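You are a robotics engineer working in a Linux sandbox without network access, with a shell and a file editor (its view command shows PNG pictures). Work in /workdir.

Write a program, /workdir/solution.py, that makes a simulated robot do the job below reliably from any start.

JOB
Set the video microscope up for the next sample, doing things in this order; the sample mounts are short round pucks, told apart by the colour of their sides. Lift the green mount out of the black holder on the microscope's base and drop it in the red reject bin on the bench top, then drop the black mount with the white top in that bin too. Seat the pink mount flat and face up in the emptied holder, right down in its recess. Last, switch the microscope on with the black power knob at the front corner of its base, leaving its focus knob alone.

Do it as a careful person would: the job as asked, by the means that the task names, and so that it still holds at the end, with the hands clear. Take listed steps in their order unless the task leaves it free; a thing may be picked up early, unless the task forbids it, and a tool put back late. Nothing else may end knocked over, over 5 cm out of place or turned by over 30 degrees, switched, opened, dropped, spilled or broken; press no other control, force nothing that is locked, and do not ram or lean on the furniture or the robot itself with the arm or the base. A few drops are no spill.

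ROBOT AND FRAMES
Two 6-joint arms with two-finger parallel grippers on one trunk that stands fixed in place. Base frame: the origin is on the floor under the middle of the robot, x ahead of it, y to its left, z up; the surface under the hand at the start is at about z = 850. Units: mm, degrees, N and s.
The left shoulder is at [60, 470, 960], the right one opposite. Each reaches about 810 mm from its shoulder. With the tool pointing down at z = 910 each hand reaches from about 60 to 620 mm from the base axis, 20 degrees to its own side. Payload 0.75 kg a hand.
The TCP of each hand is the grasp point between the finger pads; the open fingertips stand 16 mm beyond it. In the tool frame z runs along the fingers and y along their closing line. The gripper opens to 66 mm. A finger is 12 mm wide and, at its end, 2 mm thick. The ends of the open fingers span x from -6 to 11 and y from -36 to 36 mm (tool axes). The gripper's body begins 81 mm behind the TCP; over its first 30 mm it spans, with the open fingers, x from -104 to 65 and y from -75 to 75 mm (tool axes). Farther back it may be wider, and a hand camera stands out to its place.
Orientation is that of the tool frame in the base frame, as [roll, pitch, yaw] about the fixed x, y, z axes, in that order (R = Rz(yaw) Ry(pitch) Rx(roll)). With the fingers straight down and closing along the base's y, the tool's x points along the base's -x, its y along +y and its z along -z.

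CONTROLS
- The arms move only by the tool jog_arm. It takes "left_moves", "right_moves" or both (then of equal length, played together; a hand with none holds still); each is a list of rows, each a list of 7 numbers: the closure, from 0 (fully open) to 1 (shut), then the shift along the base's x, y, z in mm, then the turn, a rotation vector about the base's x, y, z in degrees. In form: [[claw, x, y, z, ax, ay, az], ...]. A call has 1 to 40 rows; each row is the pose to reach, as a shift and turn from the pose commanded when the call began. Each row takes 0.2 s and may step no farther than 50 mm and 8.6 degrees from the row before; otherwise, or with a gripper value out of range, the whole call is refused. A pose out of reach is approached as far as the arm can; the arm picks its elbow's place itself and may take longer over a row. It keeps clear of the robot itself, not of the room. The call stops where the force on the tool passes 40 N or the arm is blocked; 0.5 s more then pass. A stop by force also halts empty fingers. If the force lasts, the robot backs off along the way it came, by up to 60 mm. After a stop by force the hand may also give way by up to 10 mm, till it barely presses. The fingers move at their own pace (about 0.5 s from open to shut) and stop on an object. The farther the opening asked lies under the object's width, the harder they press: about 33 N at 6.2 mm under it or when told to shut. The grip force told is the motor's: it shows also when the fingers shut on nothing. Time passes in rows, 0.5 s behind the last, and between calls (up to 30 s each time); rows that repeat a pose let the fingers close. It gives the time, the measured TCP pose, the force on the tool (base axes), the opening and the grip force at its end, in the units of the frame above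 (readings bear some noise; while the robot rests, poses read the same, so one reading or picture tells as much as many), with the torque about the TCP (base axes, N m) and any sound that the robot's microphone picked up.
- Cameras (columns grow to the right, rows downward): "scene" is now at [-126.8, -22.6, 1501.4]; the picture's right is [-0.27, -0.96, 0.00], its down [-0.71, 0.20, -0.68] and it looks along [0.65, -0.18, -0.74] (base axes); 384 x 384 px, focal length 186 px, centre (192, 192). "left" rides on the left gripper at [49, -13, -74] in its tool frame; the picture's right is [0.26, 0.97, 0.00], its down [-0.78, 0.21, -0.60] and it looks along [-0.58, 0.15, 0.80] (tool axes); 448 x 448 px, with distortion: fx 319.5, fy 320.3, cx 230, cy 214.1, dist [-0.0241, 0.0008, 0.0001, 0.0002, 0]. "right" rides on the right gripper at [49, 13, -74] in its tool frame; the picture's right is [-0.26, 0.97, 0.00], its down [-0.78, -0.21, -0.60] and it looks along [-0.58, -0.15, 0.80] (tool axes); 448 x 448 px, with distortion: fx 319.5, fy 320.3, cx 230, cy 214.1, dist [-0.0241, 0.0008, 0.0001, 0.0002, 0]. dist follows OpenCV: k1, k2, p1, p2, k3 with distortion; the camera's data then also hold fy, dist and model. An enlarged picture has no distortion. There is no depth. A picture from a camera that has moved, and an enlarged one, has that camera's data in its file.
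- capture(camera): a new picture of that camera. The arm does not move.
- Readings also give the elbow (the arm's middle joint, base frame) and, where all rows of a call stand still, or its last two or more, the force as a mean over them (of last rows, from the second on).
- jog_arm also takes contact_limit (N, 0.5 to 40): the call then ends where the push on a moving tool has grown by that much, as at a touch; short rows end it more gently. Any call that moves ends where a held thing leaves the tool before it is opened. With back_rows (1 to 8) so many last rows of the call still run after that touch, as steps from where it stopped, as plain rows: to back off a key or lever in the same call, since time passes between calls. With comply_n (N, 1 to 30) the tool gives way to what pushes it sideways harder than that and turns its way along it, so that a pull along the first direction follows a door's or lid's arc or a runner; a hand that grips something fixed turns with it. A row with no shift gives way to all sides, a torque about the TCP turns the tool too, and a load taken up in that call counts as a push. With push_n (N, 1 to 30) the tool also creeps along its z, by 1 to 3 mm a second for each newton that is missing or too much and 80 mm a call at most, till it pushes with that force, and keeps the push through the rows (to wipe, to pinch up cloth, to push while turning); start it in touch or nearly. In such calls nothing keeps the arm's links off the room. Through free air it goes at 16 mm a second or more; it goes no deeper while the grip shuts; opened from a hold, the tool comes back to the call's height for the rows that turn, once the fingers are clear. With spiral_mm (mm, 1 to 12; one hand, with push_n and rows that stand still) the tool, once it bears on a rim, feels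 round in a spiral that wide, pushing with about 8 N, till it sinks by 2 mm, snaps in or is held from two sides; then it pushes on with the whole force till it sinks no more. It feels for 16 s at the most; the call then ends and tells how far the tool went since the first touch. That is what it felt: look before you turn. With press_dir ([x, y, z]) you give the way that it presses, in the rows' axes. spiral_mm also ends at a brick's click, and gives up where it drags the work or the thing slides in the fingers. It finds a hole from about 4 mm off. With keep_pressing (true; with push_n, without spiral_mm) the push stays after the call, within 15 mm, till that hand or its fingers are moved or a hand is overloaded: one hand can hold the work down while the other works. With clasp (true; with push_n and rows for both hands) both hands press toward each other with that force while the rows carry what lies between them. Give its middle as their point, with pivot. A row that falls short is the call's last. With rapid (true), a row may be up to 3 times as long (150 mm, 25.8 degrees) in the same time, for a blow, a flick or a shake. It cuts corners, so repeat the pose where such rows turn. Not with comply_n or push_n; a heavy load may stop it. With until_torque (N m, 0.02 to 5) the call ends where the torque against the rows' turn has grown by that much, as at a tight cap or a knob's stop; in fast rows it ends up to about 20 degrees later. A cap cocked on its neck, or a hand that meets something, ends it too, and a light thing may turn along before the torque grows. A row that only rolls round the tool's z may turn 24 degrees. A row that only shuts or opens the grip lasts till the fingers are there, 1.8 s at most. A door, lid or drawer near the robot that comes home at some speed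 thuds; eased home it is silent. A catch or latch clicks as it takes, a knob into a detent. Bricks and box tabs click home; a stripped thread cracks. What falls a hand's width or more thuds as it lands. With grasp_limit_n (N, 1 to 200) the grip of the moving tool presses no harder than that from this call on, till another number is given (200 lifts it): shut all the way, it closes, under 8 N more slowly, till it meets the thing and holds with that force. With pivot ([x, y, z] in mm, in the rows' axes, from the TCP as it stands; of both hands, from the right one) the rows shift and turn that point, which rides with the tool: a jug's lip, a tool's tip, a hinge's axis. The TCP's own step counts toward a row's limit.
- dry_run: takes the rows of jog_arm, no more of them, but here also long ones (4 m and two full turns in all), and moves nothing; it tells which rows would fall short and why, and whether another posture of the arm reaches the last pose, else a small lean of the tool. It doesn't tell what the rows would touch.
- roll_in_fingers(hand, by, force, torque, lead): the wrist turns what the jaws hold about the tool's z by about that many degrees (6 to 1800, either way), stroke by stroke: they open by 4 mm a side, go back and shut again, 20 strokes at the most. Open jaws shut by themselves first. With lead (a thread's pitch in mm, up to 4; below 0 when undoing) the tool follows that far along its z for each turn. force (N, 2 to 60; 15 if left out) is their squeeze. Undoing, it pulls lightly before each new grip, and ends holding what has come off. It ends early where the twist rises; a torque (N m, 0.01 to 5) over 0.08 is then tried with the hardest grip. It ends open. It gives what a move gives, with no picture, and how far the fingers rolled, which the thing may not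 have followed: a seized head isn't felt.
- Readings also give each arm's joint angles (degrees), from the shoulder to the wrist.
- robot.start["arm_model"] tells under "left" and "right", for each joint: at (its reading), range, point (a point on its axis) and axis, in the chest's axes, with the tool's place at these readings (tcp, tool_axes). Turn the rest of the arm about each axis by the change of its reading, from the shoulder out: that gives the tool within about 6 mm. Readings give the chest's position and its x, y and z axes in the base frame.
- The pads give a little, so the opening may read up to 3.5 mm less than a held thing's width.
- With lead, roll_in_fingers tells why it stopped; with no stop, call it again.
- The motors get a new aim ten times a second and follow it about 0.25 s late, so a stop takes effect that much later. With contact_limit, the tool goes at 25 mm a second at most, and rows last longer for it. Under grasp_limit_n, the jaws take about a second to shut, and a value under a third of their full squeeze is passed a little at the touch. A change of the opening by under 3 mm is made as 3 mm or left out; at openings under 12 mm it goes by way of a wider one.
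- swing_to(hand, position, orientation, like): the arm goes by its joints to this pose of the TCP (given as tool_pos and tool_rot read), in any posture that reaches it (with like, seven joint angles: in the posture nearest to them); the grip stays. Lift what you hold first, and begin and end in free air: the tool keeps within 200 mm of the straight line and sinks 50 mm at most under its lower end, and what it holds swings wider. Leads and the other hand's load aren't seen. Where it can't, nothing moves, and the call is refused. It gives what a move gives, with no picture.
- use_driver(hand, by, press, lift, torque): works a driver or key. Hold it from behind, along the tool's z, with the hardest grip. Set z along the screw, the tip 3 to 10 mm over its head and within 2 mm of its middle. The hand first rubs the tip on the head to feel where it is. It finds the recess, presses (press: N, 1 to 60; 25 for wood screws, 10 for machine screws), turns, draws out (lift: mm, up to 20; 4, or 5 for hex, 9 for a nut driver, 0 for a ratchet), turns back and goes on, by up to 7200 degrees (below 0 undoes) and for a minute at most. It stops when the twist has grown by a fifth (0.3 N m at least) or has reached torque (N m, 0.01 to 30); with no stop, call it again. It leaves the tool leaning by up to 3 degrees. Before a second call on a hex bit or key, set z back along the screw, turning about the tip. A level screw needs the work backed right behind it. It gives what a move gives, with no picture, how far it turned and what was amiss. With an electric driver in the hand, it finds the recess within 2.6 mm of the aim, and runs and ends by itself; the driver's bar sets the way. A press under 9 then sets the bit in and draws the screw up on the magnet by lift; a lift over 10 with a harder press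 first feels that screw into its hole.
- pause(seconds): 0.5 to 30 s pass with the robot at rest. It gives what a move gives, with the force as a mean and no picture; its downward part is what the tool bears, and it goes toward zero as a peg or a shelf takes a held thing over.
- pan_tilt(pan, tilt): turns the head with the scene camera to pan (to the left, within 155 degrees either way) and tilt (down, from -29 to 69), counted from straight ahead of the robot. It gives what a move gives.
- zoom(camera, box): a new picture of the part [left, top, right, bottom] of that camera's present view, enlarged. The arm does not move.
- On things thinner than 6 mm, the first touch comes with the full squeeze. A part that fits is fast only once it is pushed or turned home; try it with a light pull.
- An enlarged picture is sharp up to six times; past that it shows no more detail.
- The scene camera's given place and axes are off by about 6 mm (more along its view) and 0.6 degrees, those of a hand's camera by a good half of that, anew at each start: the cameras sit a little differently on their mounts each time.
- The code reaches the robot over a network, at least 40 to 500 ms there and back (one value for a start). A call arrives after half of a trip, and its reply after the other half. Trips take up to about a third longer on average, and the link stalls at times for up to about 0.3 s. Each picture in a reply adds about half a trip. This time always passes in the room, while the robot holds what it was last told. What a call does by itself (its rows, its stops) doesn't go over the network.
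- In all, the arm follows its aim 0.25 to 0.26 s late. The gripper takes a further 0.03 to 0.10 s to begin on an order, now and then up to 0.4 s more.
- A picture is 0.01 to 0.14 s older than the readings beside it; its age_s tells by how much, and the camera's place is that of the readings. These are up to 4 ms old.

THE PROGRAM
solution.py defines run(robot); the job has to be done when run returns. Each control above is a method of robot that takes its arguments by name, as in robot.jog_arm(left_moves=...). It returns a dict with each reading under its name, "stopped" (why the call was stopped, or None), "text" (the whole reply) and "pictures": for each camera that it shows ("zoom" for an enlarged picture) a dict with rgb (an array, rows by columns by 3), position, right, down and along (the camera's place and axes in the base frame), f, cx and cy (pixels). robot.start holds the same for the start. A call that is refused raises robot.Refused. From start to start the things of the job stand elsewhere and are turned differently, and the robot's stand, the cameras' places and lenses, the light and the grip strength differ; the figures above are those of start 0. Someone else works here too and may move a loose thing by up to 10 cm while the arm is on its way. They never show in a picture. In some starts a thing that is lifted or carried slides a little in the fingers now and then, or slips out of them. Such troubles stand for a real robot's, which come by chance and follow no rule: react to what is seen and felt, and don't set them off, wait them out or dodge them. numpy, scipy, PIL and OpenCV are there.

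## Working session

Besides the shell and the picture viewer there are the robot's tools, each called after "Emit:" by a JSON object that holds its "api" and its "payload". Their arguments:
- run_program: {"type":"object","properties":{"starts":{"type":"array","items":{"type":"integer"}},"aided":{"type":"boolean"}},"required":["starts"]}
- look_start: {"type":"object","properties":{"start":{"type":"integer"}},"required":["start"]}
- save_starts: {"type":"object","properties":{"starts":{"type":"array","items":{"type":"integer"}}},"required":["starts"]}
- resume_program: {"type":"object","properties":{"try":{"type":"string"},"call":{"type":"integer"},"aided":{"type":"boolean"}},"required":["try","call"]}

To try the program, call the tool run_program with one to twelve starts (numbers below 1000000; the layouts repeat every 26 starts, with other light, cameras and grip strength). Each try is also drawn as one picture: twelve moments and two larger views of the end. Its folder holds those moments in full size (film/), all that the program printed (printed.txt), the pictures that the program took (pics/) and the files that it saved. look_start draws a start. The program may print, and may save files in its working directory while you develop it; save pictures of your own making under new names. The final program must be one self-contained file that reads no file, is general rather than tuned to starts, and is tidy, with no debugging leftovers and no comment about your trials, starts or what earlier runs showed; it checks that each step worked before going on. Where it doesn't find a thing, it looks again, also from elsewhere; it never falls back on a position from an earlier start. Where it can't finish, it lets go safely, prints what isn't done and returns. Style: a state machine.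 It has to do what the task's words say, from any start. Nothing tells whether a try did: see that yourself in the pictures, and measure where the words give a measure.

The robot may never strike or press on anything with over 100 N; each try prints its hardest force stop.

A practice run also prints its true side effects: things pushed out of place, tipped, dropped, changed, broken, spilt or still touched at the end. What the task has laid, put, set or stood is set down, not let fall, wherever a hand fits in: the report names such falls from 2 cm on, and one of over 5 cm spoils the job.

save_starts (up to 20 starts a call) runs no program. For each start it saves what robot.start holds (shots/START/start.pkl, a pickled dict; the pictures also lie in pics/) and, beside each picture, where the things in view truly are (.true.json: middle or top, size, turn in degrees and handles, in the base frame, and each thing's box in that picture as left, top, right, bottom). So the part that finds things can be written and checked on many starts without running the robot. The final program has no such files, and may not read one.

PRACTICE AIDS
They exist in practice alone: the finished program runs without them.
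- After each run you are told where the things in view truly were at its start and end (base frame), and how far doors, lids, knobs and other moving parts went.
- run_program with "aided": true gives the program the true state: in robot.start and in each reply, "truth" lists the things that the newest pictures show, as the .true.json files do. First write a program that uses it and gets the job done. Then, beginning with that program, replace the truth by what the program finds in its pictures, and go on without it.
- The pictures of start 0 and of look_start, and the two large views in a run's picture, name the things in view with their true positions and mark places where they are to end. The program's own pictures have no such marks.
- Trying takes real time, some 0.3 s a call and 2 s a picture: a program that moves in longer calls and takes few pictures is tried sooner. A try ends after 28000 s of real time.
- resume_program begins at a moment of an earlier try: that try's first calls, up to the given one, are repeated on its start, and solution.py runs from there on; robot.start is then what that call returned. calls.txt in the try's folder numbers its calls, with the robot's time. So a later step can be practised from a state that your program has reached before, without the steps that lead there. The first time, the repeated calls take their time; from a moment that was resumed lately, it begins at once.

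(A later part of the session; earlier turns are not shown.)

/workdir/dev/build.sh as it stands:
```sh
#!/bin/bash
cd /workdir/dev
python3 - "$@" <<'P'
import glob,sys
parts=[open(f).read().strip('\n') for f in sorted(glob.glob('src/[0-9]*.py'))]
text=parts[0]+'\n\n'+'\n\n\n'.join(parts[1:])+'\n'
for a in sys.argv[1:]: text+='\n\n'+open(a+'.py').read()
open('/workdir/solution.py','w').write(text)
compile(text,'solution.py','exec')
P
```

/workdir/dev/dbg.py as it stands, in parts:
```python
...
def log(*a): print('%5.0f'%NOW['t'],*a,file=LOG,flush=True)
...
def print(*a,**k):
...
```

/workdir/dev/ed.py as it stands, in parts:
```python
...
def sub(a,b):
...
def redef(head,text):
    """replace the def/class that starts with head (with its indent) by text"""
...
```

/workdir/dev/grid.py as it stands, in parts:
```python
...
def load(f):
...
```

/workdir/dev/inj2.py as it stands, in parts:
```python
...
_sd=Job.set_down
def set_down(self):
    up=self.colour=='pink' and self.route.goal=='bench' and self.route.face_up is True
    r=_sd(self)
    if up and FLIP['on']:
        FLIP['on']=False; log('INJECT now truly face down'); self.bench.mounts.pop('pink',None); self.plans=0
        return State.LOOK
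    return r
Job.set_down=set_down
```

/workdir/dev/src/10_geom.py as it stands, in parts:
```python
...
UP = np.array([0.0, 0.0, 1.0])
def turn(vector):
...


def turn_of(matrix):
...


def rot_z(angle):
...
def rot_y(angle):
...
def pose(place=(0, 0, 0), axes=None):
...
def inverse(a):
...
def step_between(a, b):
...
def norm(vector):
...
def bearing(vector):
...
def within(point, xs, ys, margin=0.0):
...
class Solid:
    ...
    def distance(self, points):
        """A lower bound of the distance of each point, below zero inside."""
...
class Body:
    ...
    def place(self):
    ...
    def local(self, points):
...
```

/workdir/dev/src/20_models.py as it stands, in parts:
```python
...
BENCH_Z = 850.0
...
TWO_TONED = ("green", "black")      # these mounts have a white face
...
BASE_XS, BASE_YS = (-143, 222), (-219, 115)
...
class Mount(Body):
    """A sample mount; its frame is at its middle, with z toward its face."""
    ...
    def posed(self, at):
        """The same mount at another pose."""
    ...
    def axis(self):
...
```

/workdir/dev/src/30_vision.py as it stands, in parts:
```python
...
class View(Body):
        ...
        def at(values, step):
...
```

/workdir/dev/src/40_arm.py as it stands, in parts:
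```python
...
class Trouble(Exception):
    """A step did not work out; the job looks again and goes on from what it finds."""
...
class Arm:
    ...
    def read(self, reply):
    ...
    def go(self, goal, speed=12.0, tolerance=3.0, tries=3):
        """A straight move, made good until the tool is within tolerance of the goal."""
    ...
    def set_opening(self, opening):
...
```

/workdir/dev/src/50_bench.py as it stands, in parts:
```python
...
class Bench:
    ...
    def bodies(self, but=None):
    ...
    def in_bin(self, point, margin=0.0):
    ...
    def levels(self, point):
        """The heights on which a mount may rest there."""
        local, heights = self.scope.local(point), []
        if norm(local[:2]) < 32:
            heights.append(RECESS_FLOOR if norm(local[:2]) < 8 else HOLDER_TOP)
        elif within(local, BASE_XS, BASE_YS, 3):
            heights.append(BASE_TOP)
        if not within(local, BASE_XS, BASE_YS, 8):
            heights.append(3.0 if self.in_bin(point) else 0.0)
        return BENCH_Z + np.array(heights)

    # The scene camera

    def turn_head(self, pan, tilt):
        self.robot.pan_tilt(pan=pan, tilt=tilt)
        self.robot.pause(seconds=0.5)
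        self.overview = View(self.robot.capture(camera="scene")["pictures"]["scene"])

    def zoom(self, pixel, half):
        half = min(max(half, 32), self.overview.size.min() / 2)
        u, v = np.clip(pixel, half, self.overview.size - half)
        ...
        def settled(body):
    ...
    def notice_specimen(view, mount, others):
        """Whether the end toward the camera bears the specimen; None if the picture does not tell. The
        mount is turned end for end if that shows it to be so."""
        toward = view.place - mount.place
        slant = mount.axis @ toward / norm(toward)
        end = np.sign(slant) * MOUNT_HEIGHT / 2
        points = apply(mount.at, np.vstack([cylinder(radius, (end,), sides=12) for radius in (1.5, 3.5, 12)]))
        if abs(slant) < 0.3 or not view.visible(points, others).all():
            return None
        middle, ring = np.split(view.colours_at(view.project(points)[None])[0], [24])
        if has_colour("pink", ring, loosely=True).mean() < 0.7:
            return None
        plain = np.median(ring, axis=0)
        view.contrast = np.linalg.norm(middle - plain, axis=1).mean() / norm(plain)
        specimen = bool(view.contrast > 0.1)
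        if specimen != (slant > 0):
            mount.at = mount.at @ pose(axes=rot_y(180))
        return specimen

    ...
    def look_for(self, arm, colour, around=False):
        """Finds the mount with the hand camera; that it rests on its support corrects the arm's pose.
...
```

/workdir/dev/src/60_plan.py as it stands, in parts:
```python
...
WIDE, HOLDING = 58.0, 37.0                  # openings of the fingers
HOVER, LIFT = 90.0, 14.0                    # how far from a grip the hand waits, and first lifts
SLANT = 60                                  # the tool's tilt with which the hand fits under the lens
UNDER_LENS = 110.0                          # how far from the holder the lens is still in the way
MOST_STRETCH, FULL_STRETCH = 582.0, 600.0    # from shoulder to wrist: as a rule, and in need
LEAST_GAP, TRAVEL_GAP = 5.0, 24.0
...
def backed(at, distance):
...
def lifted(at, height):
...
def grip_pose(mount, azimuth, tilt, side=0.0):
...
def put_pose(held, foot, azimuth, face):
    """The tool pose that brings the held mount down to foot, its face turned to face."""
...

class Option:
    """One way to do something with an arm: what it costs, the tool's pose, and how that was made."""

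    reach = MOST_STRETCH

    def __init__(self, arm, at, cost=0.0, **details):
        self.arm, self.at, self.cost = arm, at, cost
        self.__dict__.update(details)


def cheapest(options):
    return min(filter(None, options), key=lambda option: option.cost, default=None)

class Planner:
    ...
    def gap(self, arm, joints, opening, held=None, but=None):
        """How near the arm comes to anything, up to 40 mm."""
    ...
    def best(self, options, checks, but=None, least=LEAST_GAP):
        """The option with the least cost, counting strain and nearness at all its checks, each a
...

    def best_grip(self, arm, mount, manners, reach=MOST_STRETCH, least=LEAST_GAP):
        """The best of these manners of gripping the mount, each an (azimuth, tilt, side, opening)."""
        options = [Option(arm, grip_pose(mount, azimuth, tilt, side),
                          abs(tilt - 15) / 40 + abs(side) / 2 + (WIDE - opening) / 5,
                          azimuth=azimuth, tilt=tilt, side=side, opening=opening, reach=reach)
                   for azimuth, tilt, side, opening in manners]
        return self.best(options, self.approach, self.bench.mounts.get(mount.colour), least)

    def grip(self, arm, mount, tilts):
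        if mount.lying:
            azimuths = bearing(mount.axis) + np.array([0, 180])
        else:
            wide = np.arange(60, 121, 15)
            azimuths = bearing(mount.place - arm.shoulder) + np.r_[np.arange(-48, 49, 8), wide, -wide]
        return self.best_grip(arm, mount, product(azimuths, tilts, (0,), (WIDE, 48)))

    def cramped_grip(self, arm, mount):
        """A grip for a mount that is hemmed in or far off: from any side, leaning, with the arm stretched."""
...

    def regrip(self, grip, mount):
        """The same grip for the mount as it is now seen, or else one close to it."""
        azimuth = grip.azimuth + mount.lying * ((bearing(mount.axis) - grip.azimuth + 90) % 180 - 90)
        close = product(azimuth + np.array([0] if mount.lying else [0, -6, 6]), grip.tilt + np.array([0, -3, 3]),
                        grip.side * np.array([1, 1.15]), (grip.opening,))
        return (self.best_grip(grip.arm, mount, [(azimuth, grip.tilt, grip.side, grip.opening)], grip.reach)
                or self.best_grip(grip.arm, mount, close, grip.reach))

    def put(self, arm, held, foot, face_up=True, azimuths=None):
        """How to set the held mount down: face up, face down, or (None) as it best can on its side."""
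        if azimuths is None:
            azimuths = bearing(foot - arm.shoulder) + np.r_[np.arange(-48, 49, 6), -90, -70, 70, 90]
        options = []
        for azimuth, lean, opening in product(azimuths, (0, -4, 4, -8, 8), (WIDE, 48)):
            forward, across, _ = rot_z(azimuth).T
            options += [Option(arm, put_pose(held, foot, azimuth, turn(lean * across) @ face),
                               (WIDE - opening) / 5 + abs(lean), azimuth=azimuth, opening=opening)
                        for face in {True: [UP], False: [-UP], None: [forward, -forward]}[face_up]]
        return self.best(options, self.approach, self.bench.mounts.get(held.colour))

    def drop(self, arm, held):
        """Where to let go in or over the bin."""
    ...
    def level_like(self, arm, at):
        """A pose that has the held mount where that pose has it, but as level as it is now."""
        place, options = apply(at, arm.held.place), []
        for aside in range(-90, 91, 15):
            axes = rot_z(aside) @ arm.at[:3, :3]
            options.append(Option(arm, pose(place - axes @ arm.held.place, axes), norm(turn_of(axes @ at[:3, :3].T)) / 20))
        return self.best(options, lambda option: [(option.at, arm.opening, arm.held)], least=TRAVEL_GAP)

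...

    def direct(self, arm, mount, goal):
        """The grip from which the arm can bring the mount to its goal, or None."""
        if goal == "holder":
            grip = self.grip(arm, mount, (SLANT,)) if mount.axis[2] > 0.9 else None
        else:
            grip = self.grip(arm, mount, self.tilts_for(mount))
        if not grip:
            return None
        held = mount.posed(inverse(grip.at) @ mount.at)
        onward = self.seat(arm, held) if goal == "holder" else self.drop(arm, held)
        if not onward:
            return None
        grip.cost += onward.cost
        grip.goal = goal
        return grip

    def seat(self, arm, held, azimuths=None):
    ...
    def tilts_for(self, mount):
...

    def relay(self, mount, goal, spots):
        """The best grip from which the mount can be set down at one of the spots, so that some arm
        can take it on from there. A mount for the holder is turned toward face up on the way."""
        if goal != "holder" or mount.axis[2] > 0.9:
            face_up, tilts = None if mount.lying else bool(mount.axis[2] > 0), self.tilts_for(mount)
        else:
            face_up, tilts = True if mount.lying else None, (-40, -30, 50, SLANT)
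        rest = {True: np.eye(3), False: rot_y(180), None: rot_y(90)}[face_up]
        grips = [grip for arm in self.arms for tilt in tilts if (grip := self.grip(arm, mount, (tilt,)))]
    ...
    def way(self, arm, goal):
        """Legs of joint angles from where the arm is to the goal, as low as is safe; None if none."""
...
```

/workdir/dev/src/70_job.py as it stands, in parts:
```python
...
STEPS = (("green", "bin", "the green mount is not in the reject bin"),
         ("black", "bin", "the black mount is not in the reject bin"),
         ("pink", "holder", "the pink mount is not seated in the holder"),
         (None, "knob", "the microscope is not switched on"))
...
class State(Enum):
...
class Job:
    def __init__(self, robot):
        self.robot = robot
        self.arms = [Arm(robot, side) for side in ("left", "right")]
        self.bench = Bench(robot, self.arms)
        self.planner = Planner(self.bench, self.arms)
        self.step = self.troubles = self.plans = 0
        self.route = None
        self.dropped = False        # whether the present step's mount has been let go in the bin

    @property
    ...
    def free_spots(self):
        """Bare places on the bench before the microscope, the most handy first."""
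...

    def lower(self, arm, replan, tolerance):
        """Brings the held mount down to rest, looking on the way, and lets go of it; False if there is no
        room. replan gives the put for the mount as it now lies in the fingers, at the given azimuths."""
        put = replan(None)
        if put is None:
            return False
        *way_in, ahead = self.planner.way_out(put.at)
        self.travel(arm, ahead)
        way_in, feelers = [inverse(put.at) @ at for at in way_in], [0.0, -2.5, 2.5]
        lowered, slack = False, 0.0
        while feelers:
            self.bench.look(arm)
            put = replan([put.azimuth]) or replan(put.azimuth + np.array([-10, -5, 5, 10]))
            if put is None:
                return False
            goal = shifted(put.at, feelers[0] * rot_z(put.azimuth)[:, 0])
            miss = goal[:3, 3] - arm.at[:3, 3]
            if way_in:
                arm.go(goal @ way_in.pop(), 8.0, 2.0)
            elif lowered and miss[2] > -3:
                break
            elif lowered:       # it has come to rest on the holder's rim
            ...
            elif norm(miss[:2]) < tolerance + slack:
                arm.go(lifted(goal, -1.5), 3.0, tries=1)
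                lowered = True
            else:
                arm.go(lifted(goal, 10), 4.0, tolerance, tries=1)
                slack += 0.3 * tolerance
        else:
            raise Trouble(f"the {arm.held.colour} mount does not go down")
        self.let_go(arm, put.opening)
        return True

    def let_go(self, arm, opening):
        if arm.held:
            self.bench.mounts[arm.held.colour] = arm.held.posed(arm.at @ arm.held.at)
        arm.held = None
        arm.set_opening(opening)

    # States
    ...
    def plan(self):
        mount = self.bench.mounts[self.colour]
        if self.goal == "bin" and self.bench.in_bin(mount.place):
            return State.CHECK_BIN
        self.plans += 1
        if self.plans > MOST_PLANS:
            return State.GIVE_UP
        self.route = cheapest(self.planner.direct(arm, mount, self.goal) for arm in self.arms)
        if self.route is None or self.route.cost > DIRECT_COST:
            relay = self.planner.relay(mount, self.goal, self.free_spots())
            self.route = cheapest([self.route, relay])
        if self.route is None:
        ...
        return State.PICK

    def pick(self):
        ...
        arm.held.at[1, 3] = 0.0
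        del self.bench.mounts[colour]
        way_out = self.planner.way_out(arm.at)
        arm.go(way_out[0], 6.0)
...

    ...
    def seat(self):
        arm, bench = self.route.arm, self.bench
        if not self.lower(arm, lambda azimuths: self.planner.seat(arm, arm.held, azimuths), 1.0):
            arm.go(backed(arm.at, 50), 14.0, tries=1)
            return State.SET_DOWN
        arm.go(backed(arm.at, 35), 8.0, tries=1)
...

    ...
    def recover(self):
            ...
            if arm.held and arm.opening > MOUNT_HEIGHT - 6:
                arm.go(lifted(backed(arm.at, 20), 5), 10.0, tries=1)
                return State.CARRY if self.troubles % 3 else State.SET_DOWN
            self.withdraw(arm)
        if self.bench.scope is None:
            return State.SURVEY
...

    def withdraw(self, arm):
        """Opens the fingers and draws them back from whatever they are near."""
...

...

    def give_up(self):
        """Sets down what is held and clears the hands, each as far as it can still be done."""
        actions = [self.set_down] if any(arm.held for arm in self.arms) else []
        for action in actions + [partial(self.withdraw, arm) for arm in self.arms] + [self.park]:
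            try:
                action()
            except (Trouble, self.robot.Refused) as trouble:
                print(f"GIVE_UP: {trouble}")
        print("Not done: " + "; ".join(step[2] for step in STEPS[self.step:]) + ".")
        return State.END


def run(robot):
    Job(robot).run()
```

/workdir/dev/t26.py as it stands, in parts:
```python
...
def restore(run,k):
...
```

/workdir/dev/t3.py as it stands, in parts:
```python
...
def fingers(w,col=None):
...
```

View /workdir/dev/m.png

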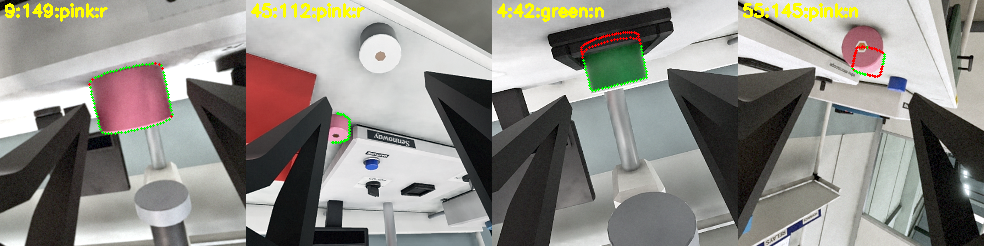

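```bash
cd /workdir/dev; python3 - <<'P'
from ed import *
sub('''        view.contrast = np.linalg.norm(middle - plain, axis=1).mean() / norm(plain)
        specimen = bool(view.contrast > 0.1)
''','''        specimen = bool(np.linalg.norm(middle - plain, axis=1).mean() > 0.14 * norm(plain))
''')
sub('''UNDER_LENS = 110.0 ''','''TIPPING = (-40, -30, 50, SLANT)             # tilts of grips from which a mount can be given a quarter turn
UNDER_LENS = 110.0 ''')
sub('''                          azimuth=azimuth, tilt=tilt, side=side, opening=opening, reach=reach)''',
    '''                          azimuth=azimuth, tilt=tilt, side=side, opening=opening, reach=reach, axis=mount.axis)''')
redef('def best_grip(self','''
    def best_grip(self, arm, mount, manners, reach=MOST_STRETCH):
        """The best of these manners of gripping the mount, each an (azimuth, tilt, side, opening)."""
        options = [Option(arm, grip_pose(mount, azimuth, tilt, side),
                          abs(tilt - 15) / 40 + abs(side) / 2 + (WIDE - opening) / 5,
                          azimuth=azimuth, tilt=tilt, side=side, opening=opening, reach=reach, axis=mount.axis)
                   for azimuth, tilt, side, opening in manners]
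        return self.best(options, self.approach, self.bench.mounts.get(mount.colour))
''')
redef('def grip(self','''
    def grips(self, arm, mount, tilts):
        """The best grip with one of those tilts; for a lying mount, the best from each end."""
        if mount.lying:
            choices = [[bearing(mount.axis)], [bearing(mount.axis) + 180]]
        else:
            wide = np.arange(60, 121, 15)
            choices = [bearing(mount.place - arm.shoulder) + np.r_[np.arange(-48, 49, 8), wide, -wide]]
        found = [self.best_grip(arm, mount, product(azimuths, tilts, (0,), (WIDE, 48))) for azimuths in choices]
        return list(filter(None, found))
''')
redef('def regrip(self','''
    def regrip(self, grip, mount):
        """The same grip for the mount as it is now seen, or else one close to it; None if it lies otherwise."""
        agreement = grip.axis @ mount.axis
        if (abs(agreement) if mount.colour in TWO_TONED else agreement) < 0.8:
            return None
        azimuth = grip.azimuth + mount.lying * ((bearing(mount.axis) - grip.azimuth + 90) % 180 - 90)
        close = product(azimuth + np.array([0] if mount.lying else [0, -6, 6]), grip.tilt + np.array([0, -3, 3]),
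                        {grip.side, 1.15 * grip.side}, (grip.opening,))
        return (self.best_grip(grip.arm, mount, [(azimuth, grip.tilt, grip.side, grip.opening)], grip.reach)
                or self.best_grip(grip.arm, mount, close, grip.reach))
''')
redef('def put(self','''
    def put(self, arm, held, foot, face=UP, azimuths=None):
        """How to set the held mount down with its face turned about that way; with None, anyhow on its side."""
        if azimuths is None:
            wide = np.arange(60, 166, 15)
            azimuths = bearing(foot - arm.shoulder) + np.r_[np.arange(-48, 49, 6), wide, -wide]
        options = []
        for azimuth, lean, opening in product(azimuths, (0, -4, 4, -8, 8), (WIDE, 48)):
            forward, across, _ = rot_z(azimuth).T
            ways = [forward, -forward] if face is None else [w for w in (UP, -UP, forward, -forward) if w @ face > 0.9]
            options += [Option(arm, put_pose(held, foot, azimuth, turn(lean * across) @ way),
                               (WIDE - opening) / 5 + abs(lean), azimuth=azimuth, opening=opening) for way in ways]
        return self.best(options, self.approach, self.bench.mounts.get(held.colour))
''')
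redef('def direct(self','''
    def direct(self, mount, goal):
        """The best grip from which an arm can bring the mount to its goal, or None."""
        if goal == "holder" and mount.axis[2] < 0.9:
            return None
        routes = []
        for arm in self.arms:
            for grip in self.grips(arm, mount, (SLANT,) if goal == "holder" else self.tilts_for(mount)):
                held = mount.posed(inverse(grip.at) @ mount.at)
                if onward := self.seat(arm, held) if goal == "holder" else self.drop(arm, held):
                    routes.append(grip.followed_by(onward, goal=goal))
        return cheapest(routes)
''')
sub('''        self.__dict__.update(details)
''','''        self.__dict__.update(details)

    def followed_by(self, other, **details):
        return Option(**{**vars(self), **details, "cost": self.cost + other.cost})
''')
redef('def relay(self','''
    def move(self, mount, tilts, spots, faces, onward=None):
        """The best grip from which the mount can be set down at one of the spots with one of the faces.
        onward, if given, has to find a way on from there."""
        grips = [grip for arm, tilt in product(self.arms, tilts) for grip in self.grips(arm, mount, (tilt,))]
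        if not grips and tilts is not TIPPING:
            grips = [grip for arm in self.arms if (grip := self.cramped_grip(arm, mount))]
        routes = []
        for spot, face in product(spots, faces):
            ways = []
            for grip in grips:
                held = mount.posed(inverse(grip.at) @ mount.at)
                if put := self.put(grip.arm, held, spot, face):
                    there = held.posed(put.at @ held.at)
                    ways.append(grip.followed_by(put, goal="bench", spot=spot, face=face, there=there))
            if (way := cheapest(ways)) and not onward:
                routes.append(way)
            elif way and (further := onward(settled(way.there))):
                routes.append(way.followed_by(further))
            if len(routes) >= 4:
                break
        return cheapest(routes)

    def relay(self, mount, goal, spots):
        """A route that sets the mount down at one of the spots, from where it can be taken on. A mount for
        the holder is turned toward face up on the way: from face down onto its side, then round until its
        face is toward the robot, and then upright."""
        finish = partial(self.direct, goal=goal)
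        as_it_is, tilts = [None if mount.lying else np.sign(mount.axis[2]) * UP], self.tilts_for(mount)
        if goal != "holder" or mount.axis[2] > 0.9:
            return self.move(mount, tilts, spots, as_it_is, finish)

        def stand_up(there):
            return self.move(there, TIPPING, [there.place - there.depth * UP], [UP], finish)

        toward_robot = [rot_z(angle)[:, 0] for angle in (180, 135, -135)]
        if mount.lying:
            return (self.move(mount, TIPPING, spots, [UP], finish)
                    or self.move(mount, tilts, spots, toward_robot, stand_up))
        return self.move(mount, TIPPING, spots, [None]) or self.move(mount, tilts, spots, as_it_is)
''')
sub('''class Option:
''','''def settled(mount):
    """The mount as it comes to rest on the bench from about that pose."""
    axes = rot_z(bearing(mount.axis)) @ rot_y(90 if mount.lying else 180 * (mount.axis[2] < 0))
    rested = mount.posed(pose((*mount.place[:2], BENCH_Z), axes))
    return rested.posed(lifted(rested.at, rested.depth))


class Option:
''')
sub('''            options.append(Option(arm, pose(place - axes @ arm.held.place, axes), norm(turn_of(axes @ at[:3, :3].T)) / 20))
''','''            level = pose(place - axes @ arm.held.place, axes)
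            options.append(Option(arm, level, norm(step_between(level, at)[3:]) / 20))
''')
# job
sub('''        self.route = cheapest(self.planner.direct(arm, mount, self.goal) for arm in self.arms)
''','''        self.route = self.planner.direct(mount, self.goal)
''')
sub('''        self.route = None
''','''        self.route = None
        self.origin = None          # where the mount in hand was taken from
''')
sub('''        del self.bench.mounts[colour]
''','''        self.origin = mount.place - mount.depth * UP
        del self.bench.mounts[colour]
''')
redef('def set_down(self','''
    def set_down(self):
        """Sets the mount down as planned, or else wherever and however there is room for it."""
        arm, spots = self.route.arm, self.free_spots() + [self.origin]
        faces = (UP, None, -UP) if self.goal == "holder" else (UP, -UP, None)
        rests = [(self.route.face, self.route.spot)] if self.route.goal == "bench" else []
        rests += [(face, spot + height * UP) for height, face, spot in product((0, 8), faces, spots)]
        for face, spot in rests:
            if self.lower(arm, partial(self.planner.put, arm, foot=spot, face=face), 3.0):
                arm.go(backed(arm.at, HOVER), 14.0, tries=1)
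                self.bench.mounts[self.colour] = self.bench.rested(self.bench.mounts[self.colour])
                if self.bench.look_for(arm, self.colour) is None:
                    raise Trouble(f"the {self.colour} mount is not where it was set down")
                return State.PLAN
        raise Trouble(f"no place to set the {self.colour} mount down")
''')
sub('''        put = replan(None)
''','''        put = plan_put(arm.held)
''')
sub('''            put = replan([put.azimuth]) or replan(put.azimuth + np.array([-10, -5, 5, 10]))
''','''            put = (plan_put(arm.held, azimuths=[put.azimuth])
                   or plan_put(arm.held, azimuths=put.azimuth + np.array([-10, -5, 5, 10])))
''')
sub('''    def lower(self, arm, replan, tolerance):''','''    def lower(self, arm, plan_put, tolerance):''')
sub('''room. replan gives the put for the mount as it now lies in the fingers, at the given azimuths."""''','''room. plan_put gives the put for the mount as it now lies in the fingers."""''')
sub('''        if not self.lower(arm, lambda azimuths: self.planner.seat(arm, arm.held, azimuths), 1.0):
            arm.go(backed(arm.at, 50), 14.0, tries=1)
''','''        if not self.lower(arm, partial(self.planner.seat, arm), 1.0):
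            self.draw_back(arm)
''')
sub('''                arm.go(lifted(backed(arm.at, 20), 5), 10.0, tries=1)
''','''                self.draw_back(arm)
''')
redef('def withdraw(self','')
sub('''            self.withdraw(arm)
        if self.bench.scope is None''','''            self.withdraw(arm)
        if self.bench.scope is None''')
sub('''    def let_go(self, arm, opening):
        if arm.held:
            self.bench.mounts[arm.held.colour] = arm.held.posed(arm.at @ arm.held.at)
        arm.held = None
        arm.set_opening(opening)
''','''    def draw_back(self, arm):
        """Draws the hand back from whatever it is near."""
        if self.planner.gap(arm, arm.joints, arm.opening, arm.held) < TRAVEL_GAP:
            arm.go(lifted(backed(arm.at, 50), 5 * bool(arm.held)), 12.0, tries=1)

    def withdraw(self, arm):
        arm.held = None
        arm.set_opening(max(arm.opening, 48))
        self.draw_back(arm)
''')
sub('''        self.let_go(arm, put.opening)
''','''        self.bench.mounts[self.colour] = self.bench.rested(arm.held.posed(arm.at @ arm.held.at))
        arm.held = None
        arm.set_opening(put.opening)
''')
sub('''                self.bench.mounts[self.colour] = self.bench.rested(self.bench.mounts[self.colour])
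''','')
redef('def settled(mount','')
sub("onward(settled(way.there))","onward(way.there)")
sub("there = held.posed(put.at @ held.at)","there = self.bench.rested(held.posed(put.at @ held.at))")
sub('''    # The scene camera
''','''    def rested(self, mount):
        """The mount as it comes to rest from about that pose."""
        axes = rot_z(bearing(mount.axis)) @ rot_y(90 if mount.lying else 180 * (mount.axis[2] < 0))
        level = min(self.levels(mount.place), key=lambda height: abs(mount.place[2] - mount.depth - height))
        return mount.posed(pose((*mount.place[:2], level + mount.posed(pose(axes=axes)).depth), axes))

    # The scene camera
''')
redef('def give_up(self','''
    def give_up(self):
        """Sets down what is held and clears the hands, each as far as it can still be done."""
        def attempt(action, *arguments):
            try:
                action(*arguments)
            except (Trouble, self.robot.Refused) as trouble:
                print(f"GIVE_UP: {trouble}")

        for _ in range(3):
            if any(arm.held for arm in self.arms):
                attempt(self.set_down)
        for arm in self.arms:
            attempt(self.withdraw, arm)
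        attempt(self.park)
        print("Not done: " + "; ".join(step[2] for step in STEPS[self.step:]) + ".")
        return State.END
''')
P
./build.sh; python3 unused.py; grep -n "def levels" -A10 src/50_bench.py | head -3; cat > t44.py <<'P'
exec(open('/workdir/dev/t26.py').read().split("if __name__")[0])
import multiprocessing as mp
def job(a):
    run,seed=a; rng=np.random.default_rng(seed)
    d=glob.glob(f'/workdir/runs/{run}')[0]; S=pickle.load(open(d+'/snaps.pkl','rb')); k=[i for i,s in enumerate(S) if s['state']=='PLAN' and s['job']['step']==2][0]
    B,arms,P,s=restore(run,k); B.mounts.pop('pink')
    while True:
        p=B.spot(rng.uniform(-290,-30),rng.uniform(-330,130)); lv=B.levels(p)
        m=Mount('pink',pose(p,rot_z(rng.uniform(0,360))@rot_y(rng.choice([90,90,180])))); m.at=pose((*p[:2],lv[0]+m.depth),m.at[:3,:3])
        if all(so.distance(b.local(m.corners)).min()>-0.5 for b in B.bodies() for so in b.solids) and not B.in_bin(p,20): break
    out='%s %s %s:'%(run[-7:],B.scope.local(m.place).round(),'L%.0f'%bearing(m.axis) if m.lying else 'D'); t=time.time()
    for _ in range(6):
        B.mounts['pink']=m
        spots=[B.spot(x,y) for y in (-100,-40,-160,20,-220,80,-280) for x in (-250,-200)]
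        spots=[q for q in spots if not B.in_bin(q,55) and all(norm((o.place-q)[:2])>70 for o in B.mounts.values())]
        r=P.direct(m,'holder') or P.relay(m,'holder',spots)
        if r is None: out+=' FAIL'; break
        out+=' %s%d/%.0f'%(r.arm.side[0],r.tilt,r.cost)
        if r.goal=='holder': break
        m=r.there; out+='>'+('L%.0f'%bearing(m.axis) if m.lying else 'U' if m.axis[2]>0 else 'D')
    else: out+=' LOOP'
    return out+' %.0fs'%(time.time()-t)
runs=[d.split('/')[-1] for d in sorted(glob.glob('/workdir/runs/019_*')+glob.glob('/workdir/runs/020_start63'))]
with mp.get_context('fork').Pool() as P:
    for o in P.imap(job,[(r,i*7+j+int(sys.argv[1])) for i,r in enumerate(runs) for j in range(2)]): print(o,flush=True)
P
export OMP_NUM_THREADS=1; timeout 570 python3 t44.py 0
```

```text
['calibrate', 'carry', 'check_bin', 'give_up', 'pick', 'plan', 'recover', 'survey', 'switch_on']
120 [] 1987
45:    def levels(self, point):
46-        """The heights on which a mount may rest there."""
47-        local, heights = self.scope.local(point), []
start26 [-79.  90.  54.] L-142: r50/22>U r60/12 3s
start26 [-209. -135.   13.] D: r50/6>L-19 r-30/23>U r60/12 7s
start27 [-212.   72.   19.] L2: r45/28>L127 r-30/20>U r60/12 13s
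start27 [-205.  124.   19.] L115: l-30/30>U r60/12 2s
start28 [-123.  -78.   48.] D: l50/5>L79 l50/18>U l60/11 8s
start28 [-200. -120.   19.] L-9: l0/20>L-111 l50/18>U l60/11 14s
start30 [-87. -51.  54.] L-104: r50/19>U r60/13 4s
start30 [-195. -238.   19.] L32: r60/55>L132 l-30/22>U r60/12 9s
start32 [-277. -178.   19.] L-45: l15/24>L-159 l50/19>U l60/13 14s
start32 [-277.  -97.   19.] L-173: l50/19>U l60/13 6s
start35 [-202. -119.   19.] L-23: r-30/22>U r60/11 4s
start35 [-243. -147.   13.] D: r-40/6>L-6 r30/25>L156 l50/18>U r60/11 16s
start38 [ -89. -128.   54.] L-51: l45/39>L-110 l-30/20>U l60/12 6smultiprocessing.pool.RemoteTraceback: 
"""
Traceback (most recent call last):
  File "/workdir/dev/t44.py", line 9, in job
    m=Mount('pink',pose(p,rot_z(rng.uniform(0,360))@rot_y(rng.choice([90,90,180])))); m.at=pose((*p[:2],lv[0]+m.depth),m.at[:3,:3])
                                                                                                        ~~^^^
IndexError: index 0 is out of bounds for axis 0 with size 0
"""

The above exception was the direct cause of the following exception:

Traceback (most recent call last):
  File "/workdir/dev/t44.py", line 25, in <module>
    for o in P.imap(job,[(r,i*7+j+int(sys.argv[1])) for i,r in enumerate(runs) for j in range(2)]): print(o,flush=True)
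             ~~~~~~^^^^^^^^^^^^^^^^^^^^^^^^^^^^^^^^^^^^^^^^^^^^^^^^^^^^^^^^^^^^^^^^^^^^^^^^^^^^^^^
IndexError: index 0 is out of bounds for axis 0 with size 0
```

```bash
cd /workdir/dev; python3 - <<'P'
from ed import *
sub("        if not within(local, BASE_XS, BASE_YS, 8):\n","        if not within(local, BASE_XS, BASE_YS, 3):\n")
P
export OMP_NUM_THREADS=1; timeout 570 python3 t44.py 100 | cut -c6-; cat > inj2.py <<'P'
# ---- makes the program turn the pink mount face down first (development only) ----
FLIP={'on':True}
_spec=Bench.notice_specimen
def notice_specimen(view,mount,others):
    r=_spec(view,mount,others)
    if FLIP['on'] and r is not None: mount.at=mount.at@pose(axes=rot_y(180))
    return r
Bench.notice_specimen=staticmethod(notice_specimen)
_sd=Job.set_down
def set_down(self):
    up=self.colour=='pink' and self.route.goal=='bench' and self.route.face is not None and self.route.face[2]>.5
    r=_sd(self)
    if up and FLIP['on']:
        FLIP['on']=False; log('INJECT now truly face down'); self.bench.mounts.pop('pink',None); self.plans=0
        return State.LOOK
    return r
Job.set_down=set_down
P
./build.sh dbg inj2
```

```text
26 [-73. -56.  54.] L104: l50/26>U r60/12 3s
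26 [ -45. -165.   54.] L-77: r-30/22>U r60/12 4s
27 [-121. -110.   54.] L-179: r50/19>U r60/12 4s
27 [-67. -39.  54.] L42: r30/31>L157 l50/19>U r60/12 9s
28 [-132.  -33.   48.] D: l50/5>L79 l50/18>U l60/11 8s
28 [-107.  -52.   54.] L-164: l50/18>U l60/11 4s
30 [-125. -193.   48.] D: r0/6>D l50/6>L-1 r-15/25>L172 r50/20>U r60/13 19s
30 [-76. -97.  54.] L-82: r30/26>L157 r50/19>U r60/13 10s
32 [-119. -113.   54.] L156: l-40/23>U l60/12 4s
32 [-190. -222.   13.] D: l50/5>L40 l50/19>U l60/12 7s
35 [-232. -172.   13.] D: r50/6>L-39 r-30/18>U r60/11 7s
35 [-73. -97.  54.] L-20: r30/25>L156 l50/18>U r60/11 12s
38 [-284. -281.   19.] L-127: r-30/28>U l60/12 2s
38 [-183.  119.   13.] D: l50/8>L-116 r50/23>U l60/12 5s
39 [-269. -210.   13.] D: r-40/6>L-6 r30/24>L155 r-30/18>U l60/11 16s
39 [-289.   98.   19.] L-78: r50/18>U l60/11 4s
41 [-254. -328.   19.] L35: r0/25>L166 r-40/22>U r60/15 7s
41 [-222.   67.   19.] L142: l-30/25>U r60/15 2s
42 [-225.  -99.   13.] D: r50/5>L-59 r0/22>L161 l50/18>U l60/11 15s
42 [-271. -166.   13.] D: l50/6>L-1 r-15/23>L171 r-30/18>U l60/11 14s
43 [-85. 111.  54.] L-51: l15/35>L-121 l50/19>U l60/13 11s
43 [-263.   19.   19.] L-165: l-40/20>U l60/13 5s
44 [-164. -186.   19.] L-147: FAIL 0s
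44 [-218.  -57.   13.] D: r50/5>L-59 r0/23>L152 r50/19>U r60/13 17s
63 [-285.  -62.   19.] L-43: l0/33>L134 l-30/23>U l60/13 4s
63 [-233.  -83.   19.] L130: l-30/23>U l60/13 2s
```

Emit:
{"api": "run_program", "payload": {"starts": [78,81,84,89], "aided": true}}

```text
start 78: the program ran to its end; ended at 613 s after 327 calls; force stops 0; side effects: none; picture: runs/021_start78/film.png
truly, at the start (base frame, mm): rough mount middle [590.0, -20.0, 904.0], turned 0.0 degrees; micrograph bench reject bin top [409.0, -351.0, 853.0], turned 175.0 degrees; rough mount middle [310.0, -61.0, 863.0], turned 145.0 degrees; polished mount middle [361.0, -188.0, 863.0], turned -54.0 degrees; video microscope stage top [590.0, -20.0, 891.0], turned -90.0 degrees; video microscope power switch middle [490.0, 50.0, 896.0], turned to 0.0 degrees (shut 0.0, open 90.0); polished mount middle [380.0, 150.0, 863.0], turned 0.0 degrees; video microscope capture button middle [490.0, -190.0, 892.0], slid to -0.0 (shut 0.0, open 5.0); reject bin middle [410.0, -341.0, 900.0], turned 175.0 degrees; polisher speed dial middle [455.0, 305.0, 951.0], turned to 0.0 degrees (shut 0.0, open 120.0); video microscope focus dial middle [590.0, -140.0, 896.0], turned to 0.0 degrees (shut 0.0, open 120.0); housing dryer heat dial middle [470.0, -515.0, 951.0], turned to 0.0 degrees (shut 0.0, open 120.0)
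truly, at the end (base frame, mm): rough mount middle [457.0, -324.0, 866.0], turned -87.0 degrees; micrograph bench reject bin top [409.0, -351.0, 853.0], turned 175.0 degrees; rough mount middle [367.0, -363.0, 872.0], turned 113.0 degrees; polished mount middle [589.0, -22.0, 904.0], turned -164.0 degrees; video microscope stage top [590.0, -20.0, 891.0], turned -90.0 degrees; video microscope power switch middle [490.0, 50.0, 896.0], turned to 90.0 degrees (shut 0.0, open 90.0); housing dryer heat dial middle [470.0, -515.0, 951.0], turned to 0.0 degrees (shut 0.0, open 120.0); housing dryer lid middle [590.0, -650.0, 991.0], turned to -0.0 degrees (shut 0.0, open 85.0); polisher speed dial middle [455.0, 305.0, 951.0], turned to 0.0 degrees (shut 0.0, open 120.0); reject bin middle [410.0, -341.0, 900.0], turned 175.0 degrees; polisher wheel middle [620.0, 430.0, 949.0], turned to 0.0 degrees (shut 0.0, open 360.0)
truly, parts that move: video microscope power switch turns from 0 (shut) to 90 (open) degrees: 0 at the start, 0 to 90 on the way, 90 at the end; video microscope capture button slides from 0 (shut) to 5 (open) mm: -0 at the start, -0 to -0 on the way, -0 at the end; polisher speed dial turns from 0 (shut) to 120 (open) degrees: 0 at the start, 0 to 0 on the way, 0 at the end; video microscope focus dial turns from 0 (shut) to 120 (open) degrees: 0 at the start, 0 to 0 on the way, 0 at the end; housing dryer heat dial turns from 0 (shut) to 120 (open) degrees: 0 at the start, 0 to 0 on the way, 0 at the end; polisher wheel turns from 0 (shut) to 360 (open) degrees: 0 at the start, 0 to 0 on the way, 0 at the end; housing dryer lid turns from 0 (shut) to 85 (open) degrees: -0 at the start, -0 to -0 on the way, -0 at the end; micrograph bench left drawer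 slides from 0 (shut) to 340 (open) mm: 0 at the start, 0 to 0 on the way, 0 at the end
PLAN: no arm finds room to take the pink mount
PLAN: no arm finds room to take the pink mount
The job is done.

start 81: the program ran to its end; ended at 501 s after 306 calls; force stops 0; side effects: none; picture: runs/021_start81/film.png
truly, at the start (base frame, mm): rough mount middle [590.0, 280.0, 904.0], turned 0.0 degrees; rough mount middle [368.0, 106.0, 863.0], turned -173.0 degrees; polished mount middle [308.0, -28.0, 863.0], turned 156.0 degrees; video microscope stage top [590.0, 280.0, 891.0], turned -90.0 degrees; video microscope power switch middle [490.0, 350.0, 896.0], turned to 0.0 degrees (shut 0.0, open 90.0); polished mount middle [380.0, 450.0, 863.0], turned 0.0 degrees; housing dryer lid middle [590.0, -350.0, 991.0], turned to -0.0 degrees (shut 0.0, open 85.0); housing dryer heat dial middle [470.0, -215.0, 951.0], turned to 0.0 degrees (shut 0.0, open 120.0); video microscope focus dial middle [590.0, 160.0, 896.0], turned to 0.0 degrees (shut 0.0, open 120.0); polisher speed dial middle [455.0, 605.0, 951.0], turned to 0.0 degrees (shut 0.0, open 120.0); reject bin middle [429.0, -48.0, 900.0], turned -173.0 degrees
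truly, at the end (base frame, mm): rough mount middle [478.0, -121.0, 866.0], turned -114.0 degrees; polished mount middle [589.0, 279.0, 904.0], turned 155.0 degrees; video microscope stage top [590.0, 280.0, 891.0], turned -90.0 degrees; video microscope power switch middle [490.0, 350.0, 896.0], turned to 90.0 degrees (shut 0.0, open 90.0); polisher speed dial middle [455.0, 605.0, 951.0], turned to 0.0 degrees (shut 0.0, open 120.0); polished mount middle [380.0, 450.0, 863.0], turned 0.0 degrees; housing dryer lid middle [590.0, -350.0, 991.0], turned to -0.0 degrees (shut 0.0, open 85.0); polisher wheel middle [620.0, 730.0, 949.0], turned to 0.0 degrees (shut 0.0, open 360.0)
truly, parts that move: video microscope power switch turns from 0 (shut) to 90 (open) degrees: 0 at the start, 0 to 90 on the way, 90 at the end; housing dryer lid turns from 0 (shut) to 85 (open) degrees: -0 at the start, -0 to -0 on the way, -0 at the end; housing dryer heat dial turns from 0 (shut) to 120 (open) degrees: 0 at the start, 0 to 0 on the way, 0 at the end; video microscope focus dial turns from 0 (shut) to 120 (open) degrees: 0 at the start, 0 to 0 on the way, 0 at the end; polisher speed dial turns from 0 (shut) to 120 (open) degrees: 0 at the start, 0 to 0 on the way, 0 at the end; polisher wheel turns from 0 (shut) to 360 (open) degrees: 0 at the start, 0 to 0 on the way, 0 at the end; video microscope capture button slides from 0 (shut) to 5 (open) mm: -0 at the start, -0 to -0 on the way, -0 at the end; micrograph bench left drawer slides from 0 (shut) to 340 (open) mm: 0 at the start, 0 to 0 on the way, 0 at the end
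The black mount was let go in the bin and lies nowhere else, though it is not seen there.
The job is done.

start 84: the program ran to its end; ended at 719 s after 341 calls; force stops 0; side effects: none; picture: runs/021_start84/film.png
truly, at the start (base frame, mm): rough mount middle [590.0, 180.0, 904.0], turned 0.0 degrees; micrograph bench reject bin top [470.0, -180.0, 853.0], turned 90.0 degrees; rough mount middle [403.0, 80.0, 863.0], turned 93.0 degrees; polished mount middle [383.0, -42.0, 863.0], turned -176.0 degrees; video microscope stage top [590.0, 180.0, 891.0], turned -90.0 degrees; video microscope power switch middle [490.0, 250.0, 896.0], turned to 0.0 degrees (shut 0.0, open 90.0); video microscope capture button middle [490.0, 10.0, 892.0], slid to -0.0 (shut 0.0, open 5.0); polished mount middle [380.0, 350.0, 863.0], turned 0.0 degrees; reject bin middle [480.0, -180.0, 900.0], turned 90.0 degrees; housing dryer heat dial middle [470.0, -315.0, 951.0], turned to 0.0 degrees (shut 0.0, open 120.0); polisher speed dial middle [455.0, 505.0, 951.0], turned to 0.0 degrees (shut 0.0, open 120.0); video microscope focus dial middle [590.0, 60.0, 896.0], turned to 0.0 degrees (shut 0.0, open 120.0)
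truly, at the end (base frame, mm): rough mount middle [468.0, -187.0, 866.0], turned 107.0 degrees; micrograph bench reject bin top [470.0, -180.0, 853.0], turned 90.0 degrees; polished mount middle [590.0, 182.0, 904.0], turned 29.0 degrees; video microscope stage top [590.0, 180.0, 891.0], turned -90.0 degrees; video microscope power switch middle [490.0, 250.0, 896.0], turned to 90.0 degrees (shut 0.0, open 90.0); polisher speed dial middle [455.0, 505.0, 951.0], turned to 0.0 degrees (shut 0.0, open 120.0); housing dryer lid middle [590.0, -450.0, 991.0], turned to -0.0 degrees (shut 0.0, open 85.0); housing dryer heat dial middle [470.0, -315.0, 951.0], turned to 0.0 degrees (shut 0.0, open 120.0); polished mount middle [380.0, 350.0, 863.0], turned 0.0 degrees; polisher wheel middle [620.0, 630.0, 949.0], turned to 0.0 degrees (shut 0.0, open 360.0)
truly, parts that move: video microscope power switch turns from 0 (shut) to 90 (open) degrees: 0 at the start, 0 to 90 on the way, 90 at the end; video microscope capture button slides from 0 (shut) to 5 (open) mm: -0 at the start, -0 to -0 on the way, -0 at the end; housing dryer heat dial turns from 0 (shut) to 120 (open) degrees: 0 at the start, 0 to 0 on the way, 0 at the end; polisher speed dial turns from 0 (shut) to 120 (open) degrees: 0 at the start, 0 to 0 on the way, 0 at the end; video microscope focus dial turns from 0 (shut) to 120 (open) degrees: 0 at the start, 0 to 0 on the way, 0 at the end; polisher wheel turns from 0 (shut) to 360 (open) degrees: 0 at the start, 0 to 0 on the way, 0 at the end; housing dryer lid turns from 0 (shut) to 85 (open) degrees: -0 at the start, -0 to -0 on the way, -0 at the end; micrograph bench left drawer slides from 0 (shut) to 340 (open) mm: 0 at the start, 0 to 0 on the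 way, 0 at the end
The job is done.

start 89: the program ran to its end; ended at 855 s after 516 calls; force stops 0; side effects: none; picture: runs/021_start89/film.png
truly, at the start (base frame, mm): rough mount middle [740.0, 230.0, 904.0], turned 0.0 degrees; rough mount middle [522.0, 179.0, 863.0], turned -83.0 degrees; polished mount middle [477.0, -68.0, 863.0], turned -111.0 degrees; video microscope stage top [740.0, 230.0, 891.0], turned -90.0 degrees; video microscope power switch middle [640.0, 300.0, 896.0], turned to 0.0 degrees (shut 0.0, open 90.0); polished mount middle [530.0, 400.0, 863.0], turned 0.0 degrees; housing dryer heat dial middle [620.0, -265.0, 951.0], turned to 0.0 degrees (shut 0.0, open 120.0)
truly, at the end (base frame, mm): rough mount middle [649.0, -105.0, 872.0], turned -104.0 degrees; polished mount middle [738.0, 229.0, 904.0], turned -80.0 degrees; video microscope stage top [740.0, 230.0, 891.0], turned -90.0 degrees; video microscope power switch middle [640.0, 300.0, 896.0], turned to 90.0 degrees (shut 0.0, open 90.0); polisher speed dial middle [605.0, 555.0, 951.0], turned to 0.0 degrees (shut 0.0, open 120.0); polished mount middle [530.0, 400.0, 863.0], turned 0.0 degrees
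truly, parts that move: video microscope power switch turns from 0 (shut) to 90 (open) degrees: 0 at the start, 0 to 90 on the way, 90 at the end; housing dryer heat dial turns from 0 (shut) to 120 (open) degrees: 0 at the start, 0 to 0 on the way, 0 at the end; polisher speed dial turns from 0 (shut) to 120 (open) degrees: 0 at the start, 0 to 0 on the way, 0 at the end; video microscope capture button slides from 0 (shut) to 5 (open) mm: -0 at the start, -0 to -0 on the way, -0 at the end; video microscope focus dial turns from 0 (shut) to 120 (open) degrees: 0 at the start, 0 to 0 on the way, 0 at the end; micrograph bench left drawer slides from 0 (shut) to 340 (open) mm: 0 at the start, 0 to 0 on the way, 0 at the end; housing dryer lid turns from 0 (shut) to 85 (open) degrees: -0 at the start, -0 to -0 on the way, -0 at the end; polisher wheel turns from 0 (shut) to 360 (open) degrees: 0 at the start, 0 to 0 on the way, 0 at the end
PLAN: no arm finds room to take the pink mount
PLAN: no arm finds room to take the pink mount
The job is done.
```

```bash
cd /workdir/dev; ls; python3 sumry.py 021; ls /workdir/runs | tail -5; wc -l src/*
```

```text
build.sh
dbg.py
ed.py
expbase.py
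explib.py
fric.py
grid.py
ik.py
inj.py
inj2.py
kin.py
m.png
m1.png
m2.png
montage.py
mount.pkl
p.png
plot.py
poses.pkl
src
src_old1
src_old2
src_old3
src_old4
src_old5
sumry.py
t1.py
t10.py
t11.py
t12.py
t13.py
t14.py
t15.py
t16.py
t17.py
t18.py
t19.py
t2.py
t20.py
t21.py
t22.py
t23.py
t24.py
t25.py
t26.py
t27.py
t28.py
t29.py
t3.py
t30.py
t31.py
t32.py
t33.py
t34.py
t35.py
t36.py
t37.py
t38.py
t39.py
t4.py
t40.py
t41.py
t42.pkl
t42.py
t43.py
t44.py
t5.py
t6.py
t7.py
t8.py
t9.py
unused.py
v.py
78 rbi10 iF63 iT rbi4 iT rbe6 [PLAN: no arm finds room to take the pink mount] rbe23 rbe5 [PLAN: no arm finds room to take the pink mount] rbe21 rho13 sT inbin 2
81 lbi11 iT lbi7 iF95 iF98 [The black mount was let go in the bin and lies nowhere els] lbe5 lbe18 lbe5 lbe20 lho11 sT inbin 2
84 lbe17 rbi6 iT rbi7 iT lbe5 lbe19 lbe5 lbe19 lho11 sT inbin 2
89 lbe24 rbi12 lbe17 rbi11 iT lbe17 rbi11 iT lbe5 [PLAN: no arm finds room to take the pink mount] lbe30 lbe22 lbe19 lbe6 [PLAN: no arm finds room to take the pink mount] lbe27 lbe20 lho13 sT inbin 2
020_start63
021_start78
021_start81
021_start84
021_start89
    8 src/00_head.py
  157 src/10_geom.py
  133 src/20_models.py
  296 src/30_vision.py
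  252 src/40_arm.py
  352 src/50_bench.py
  389 src/60_plan.py
  396 src/70_job.py
 1983 total
```

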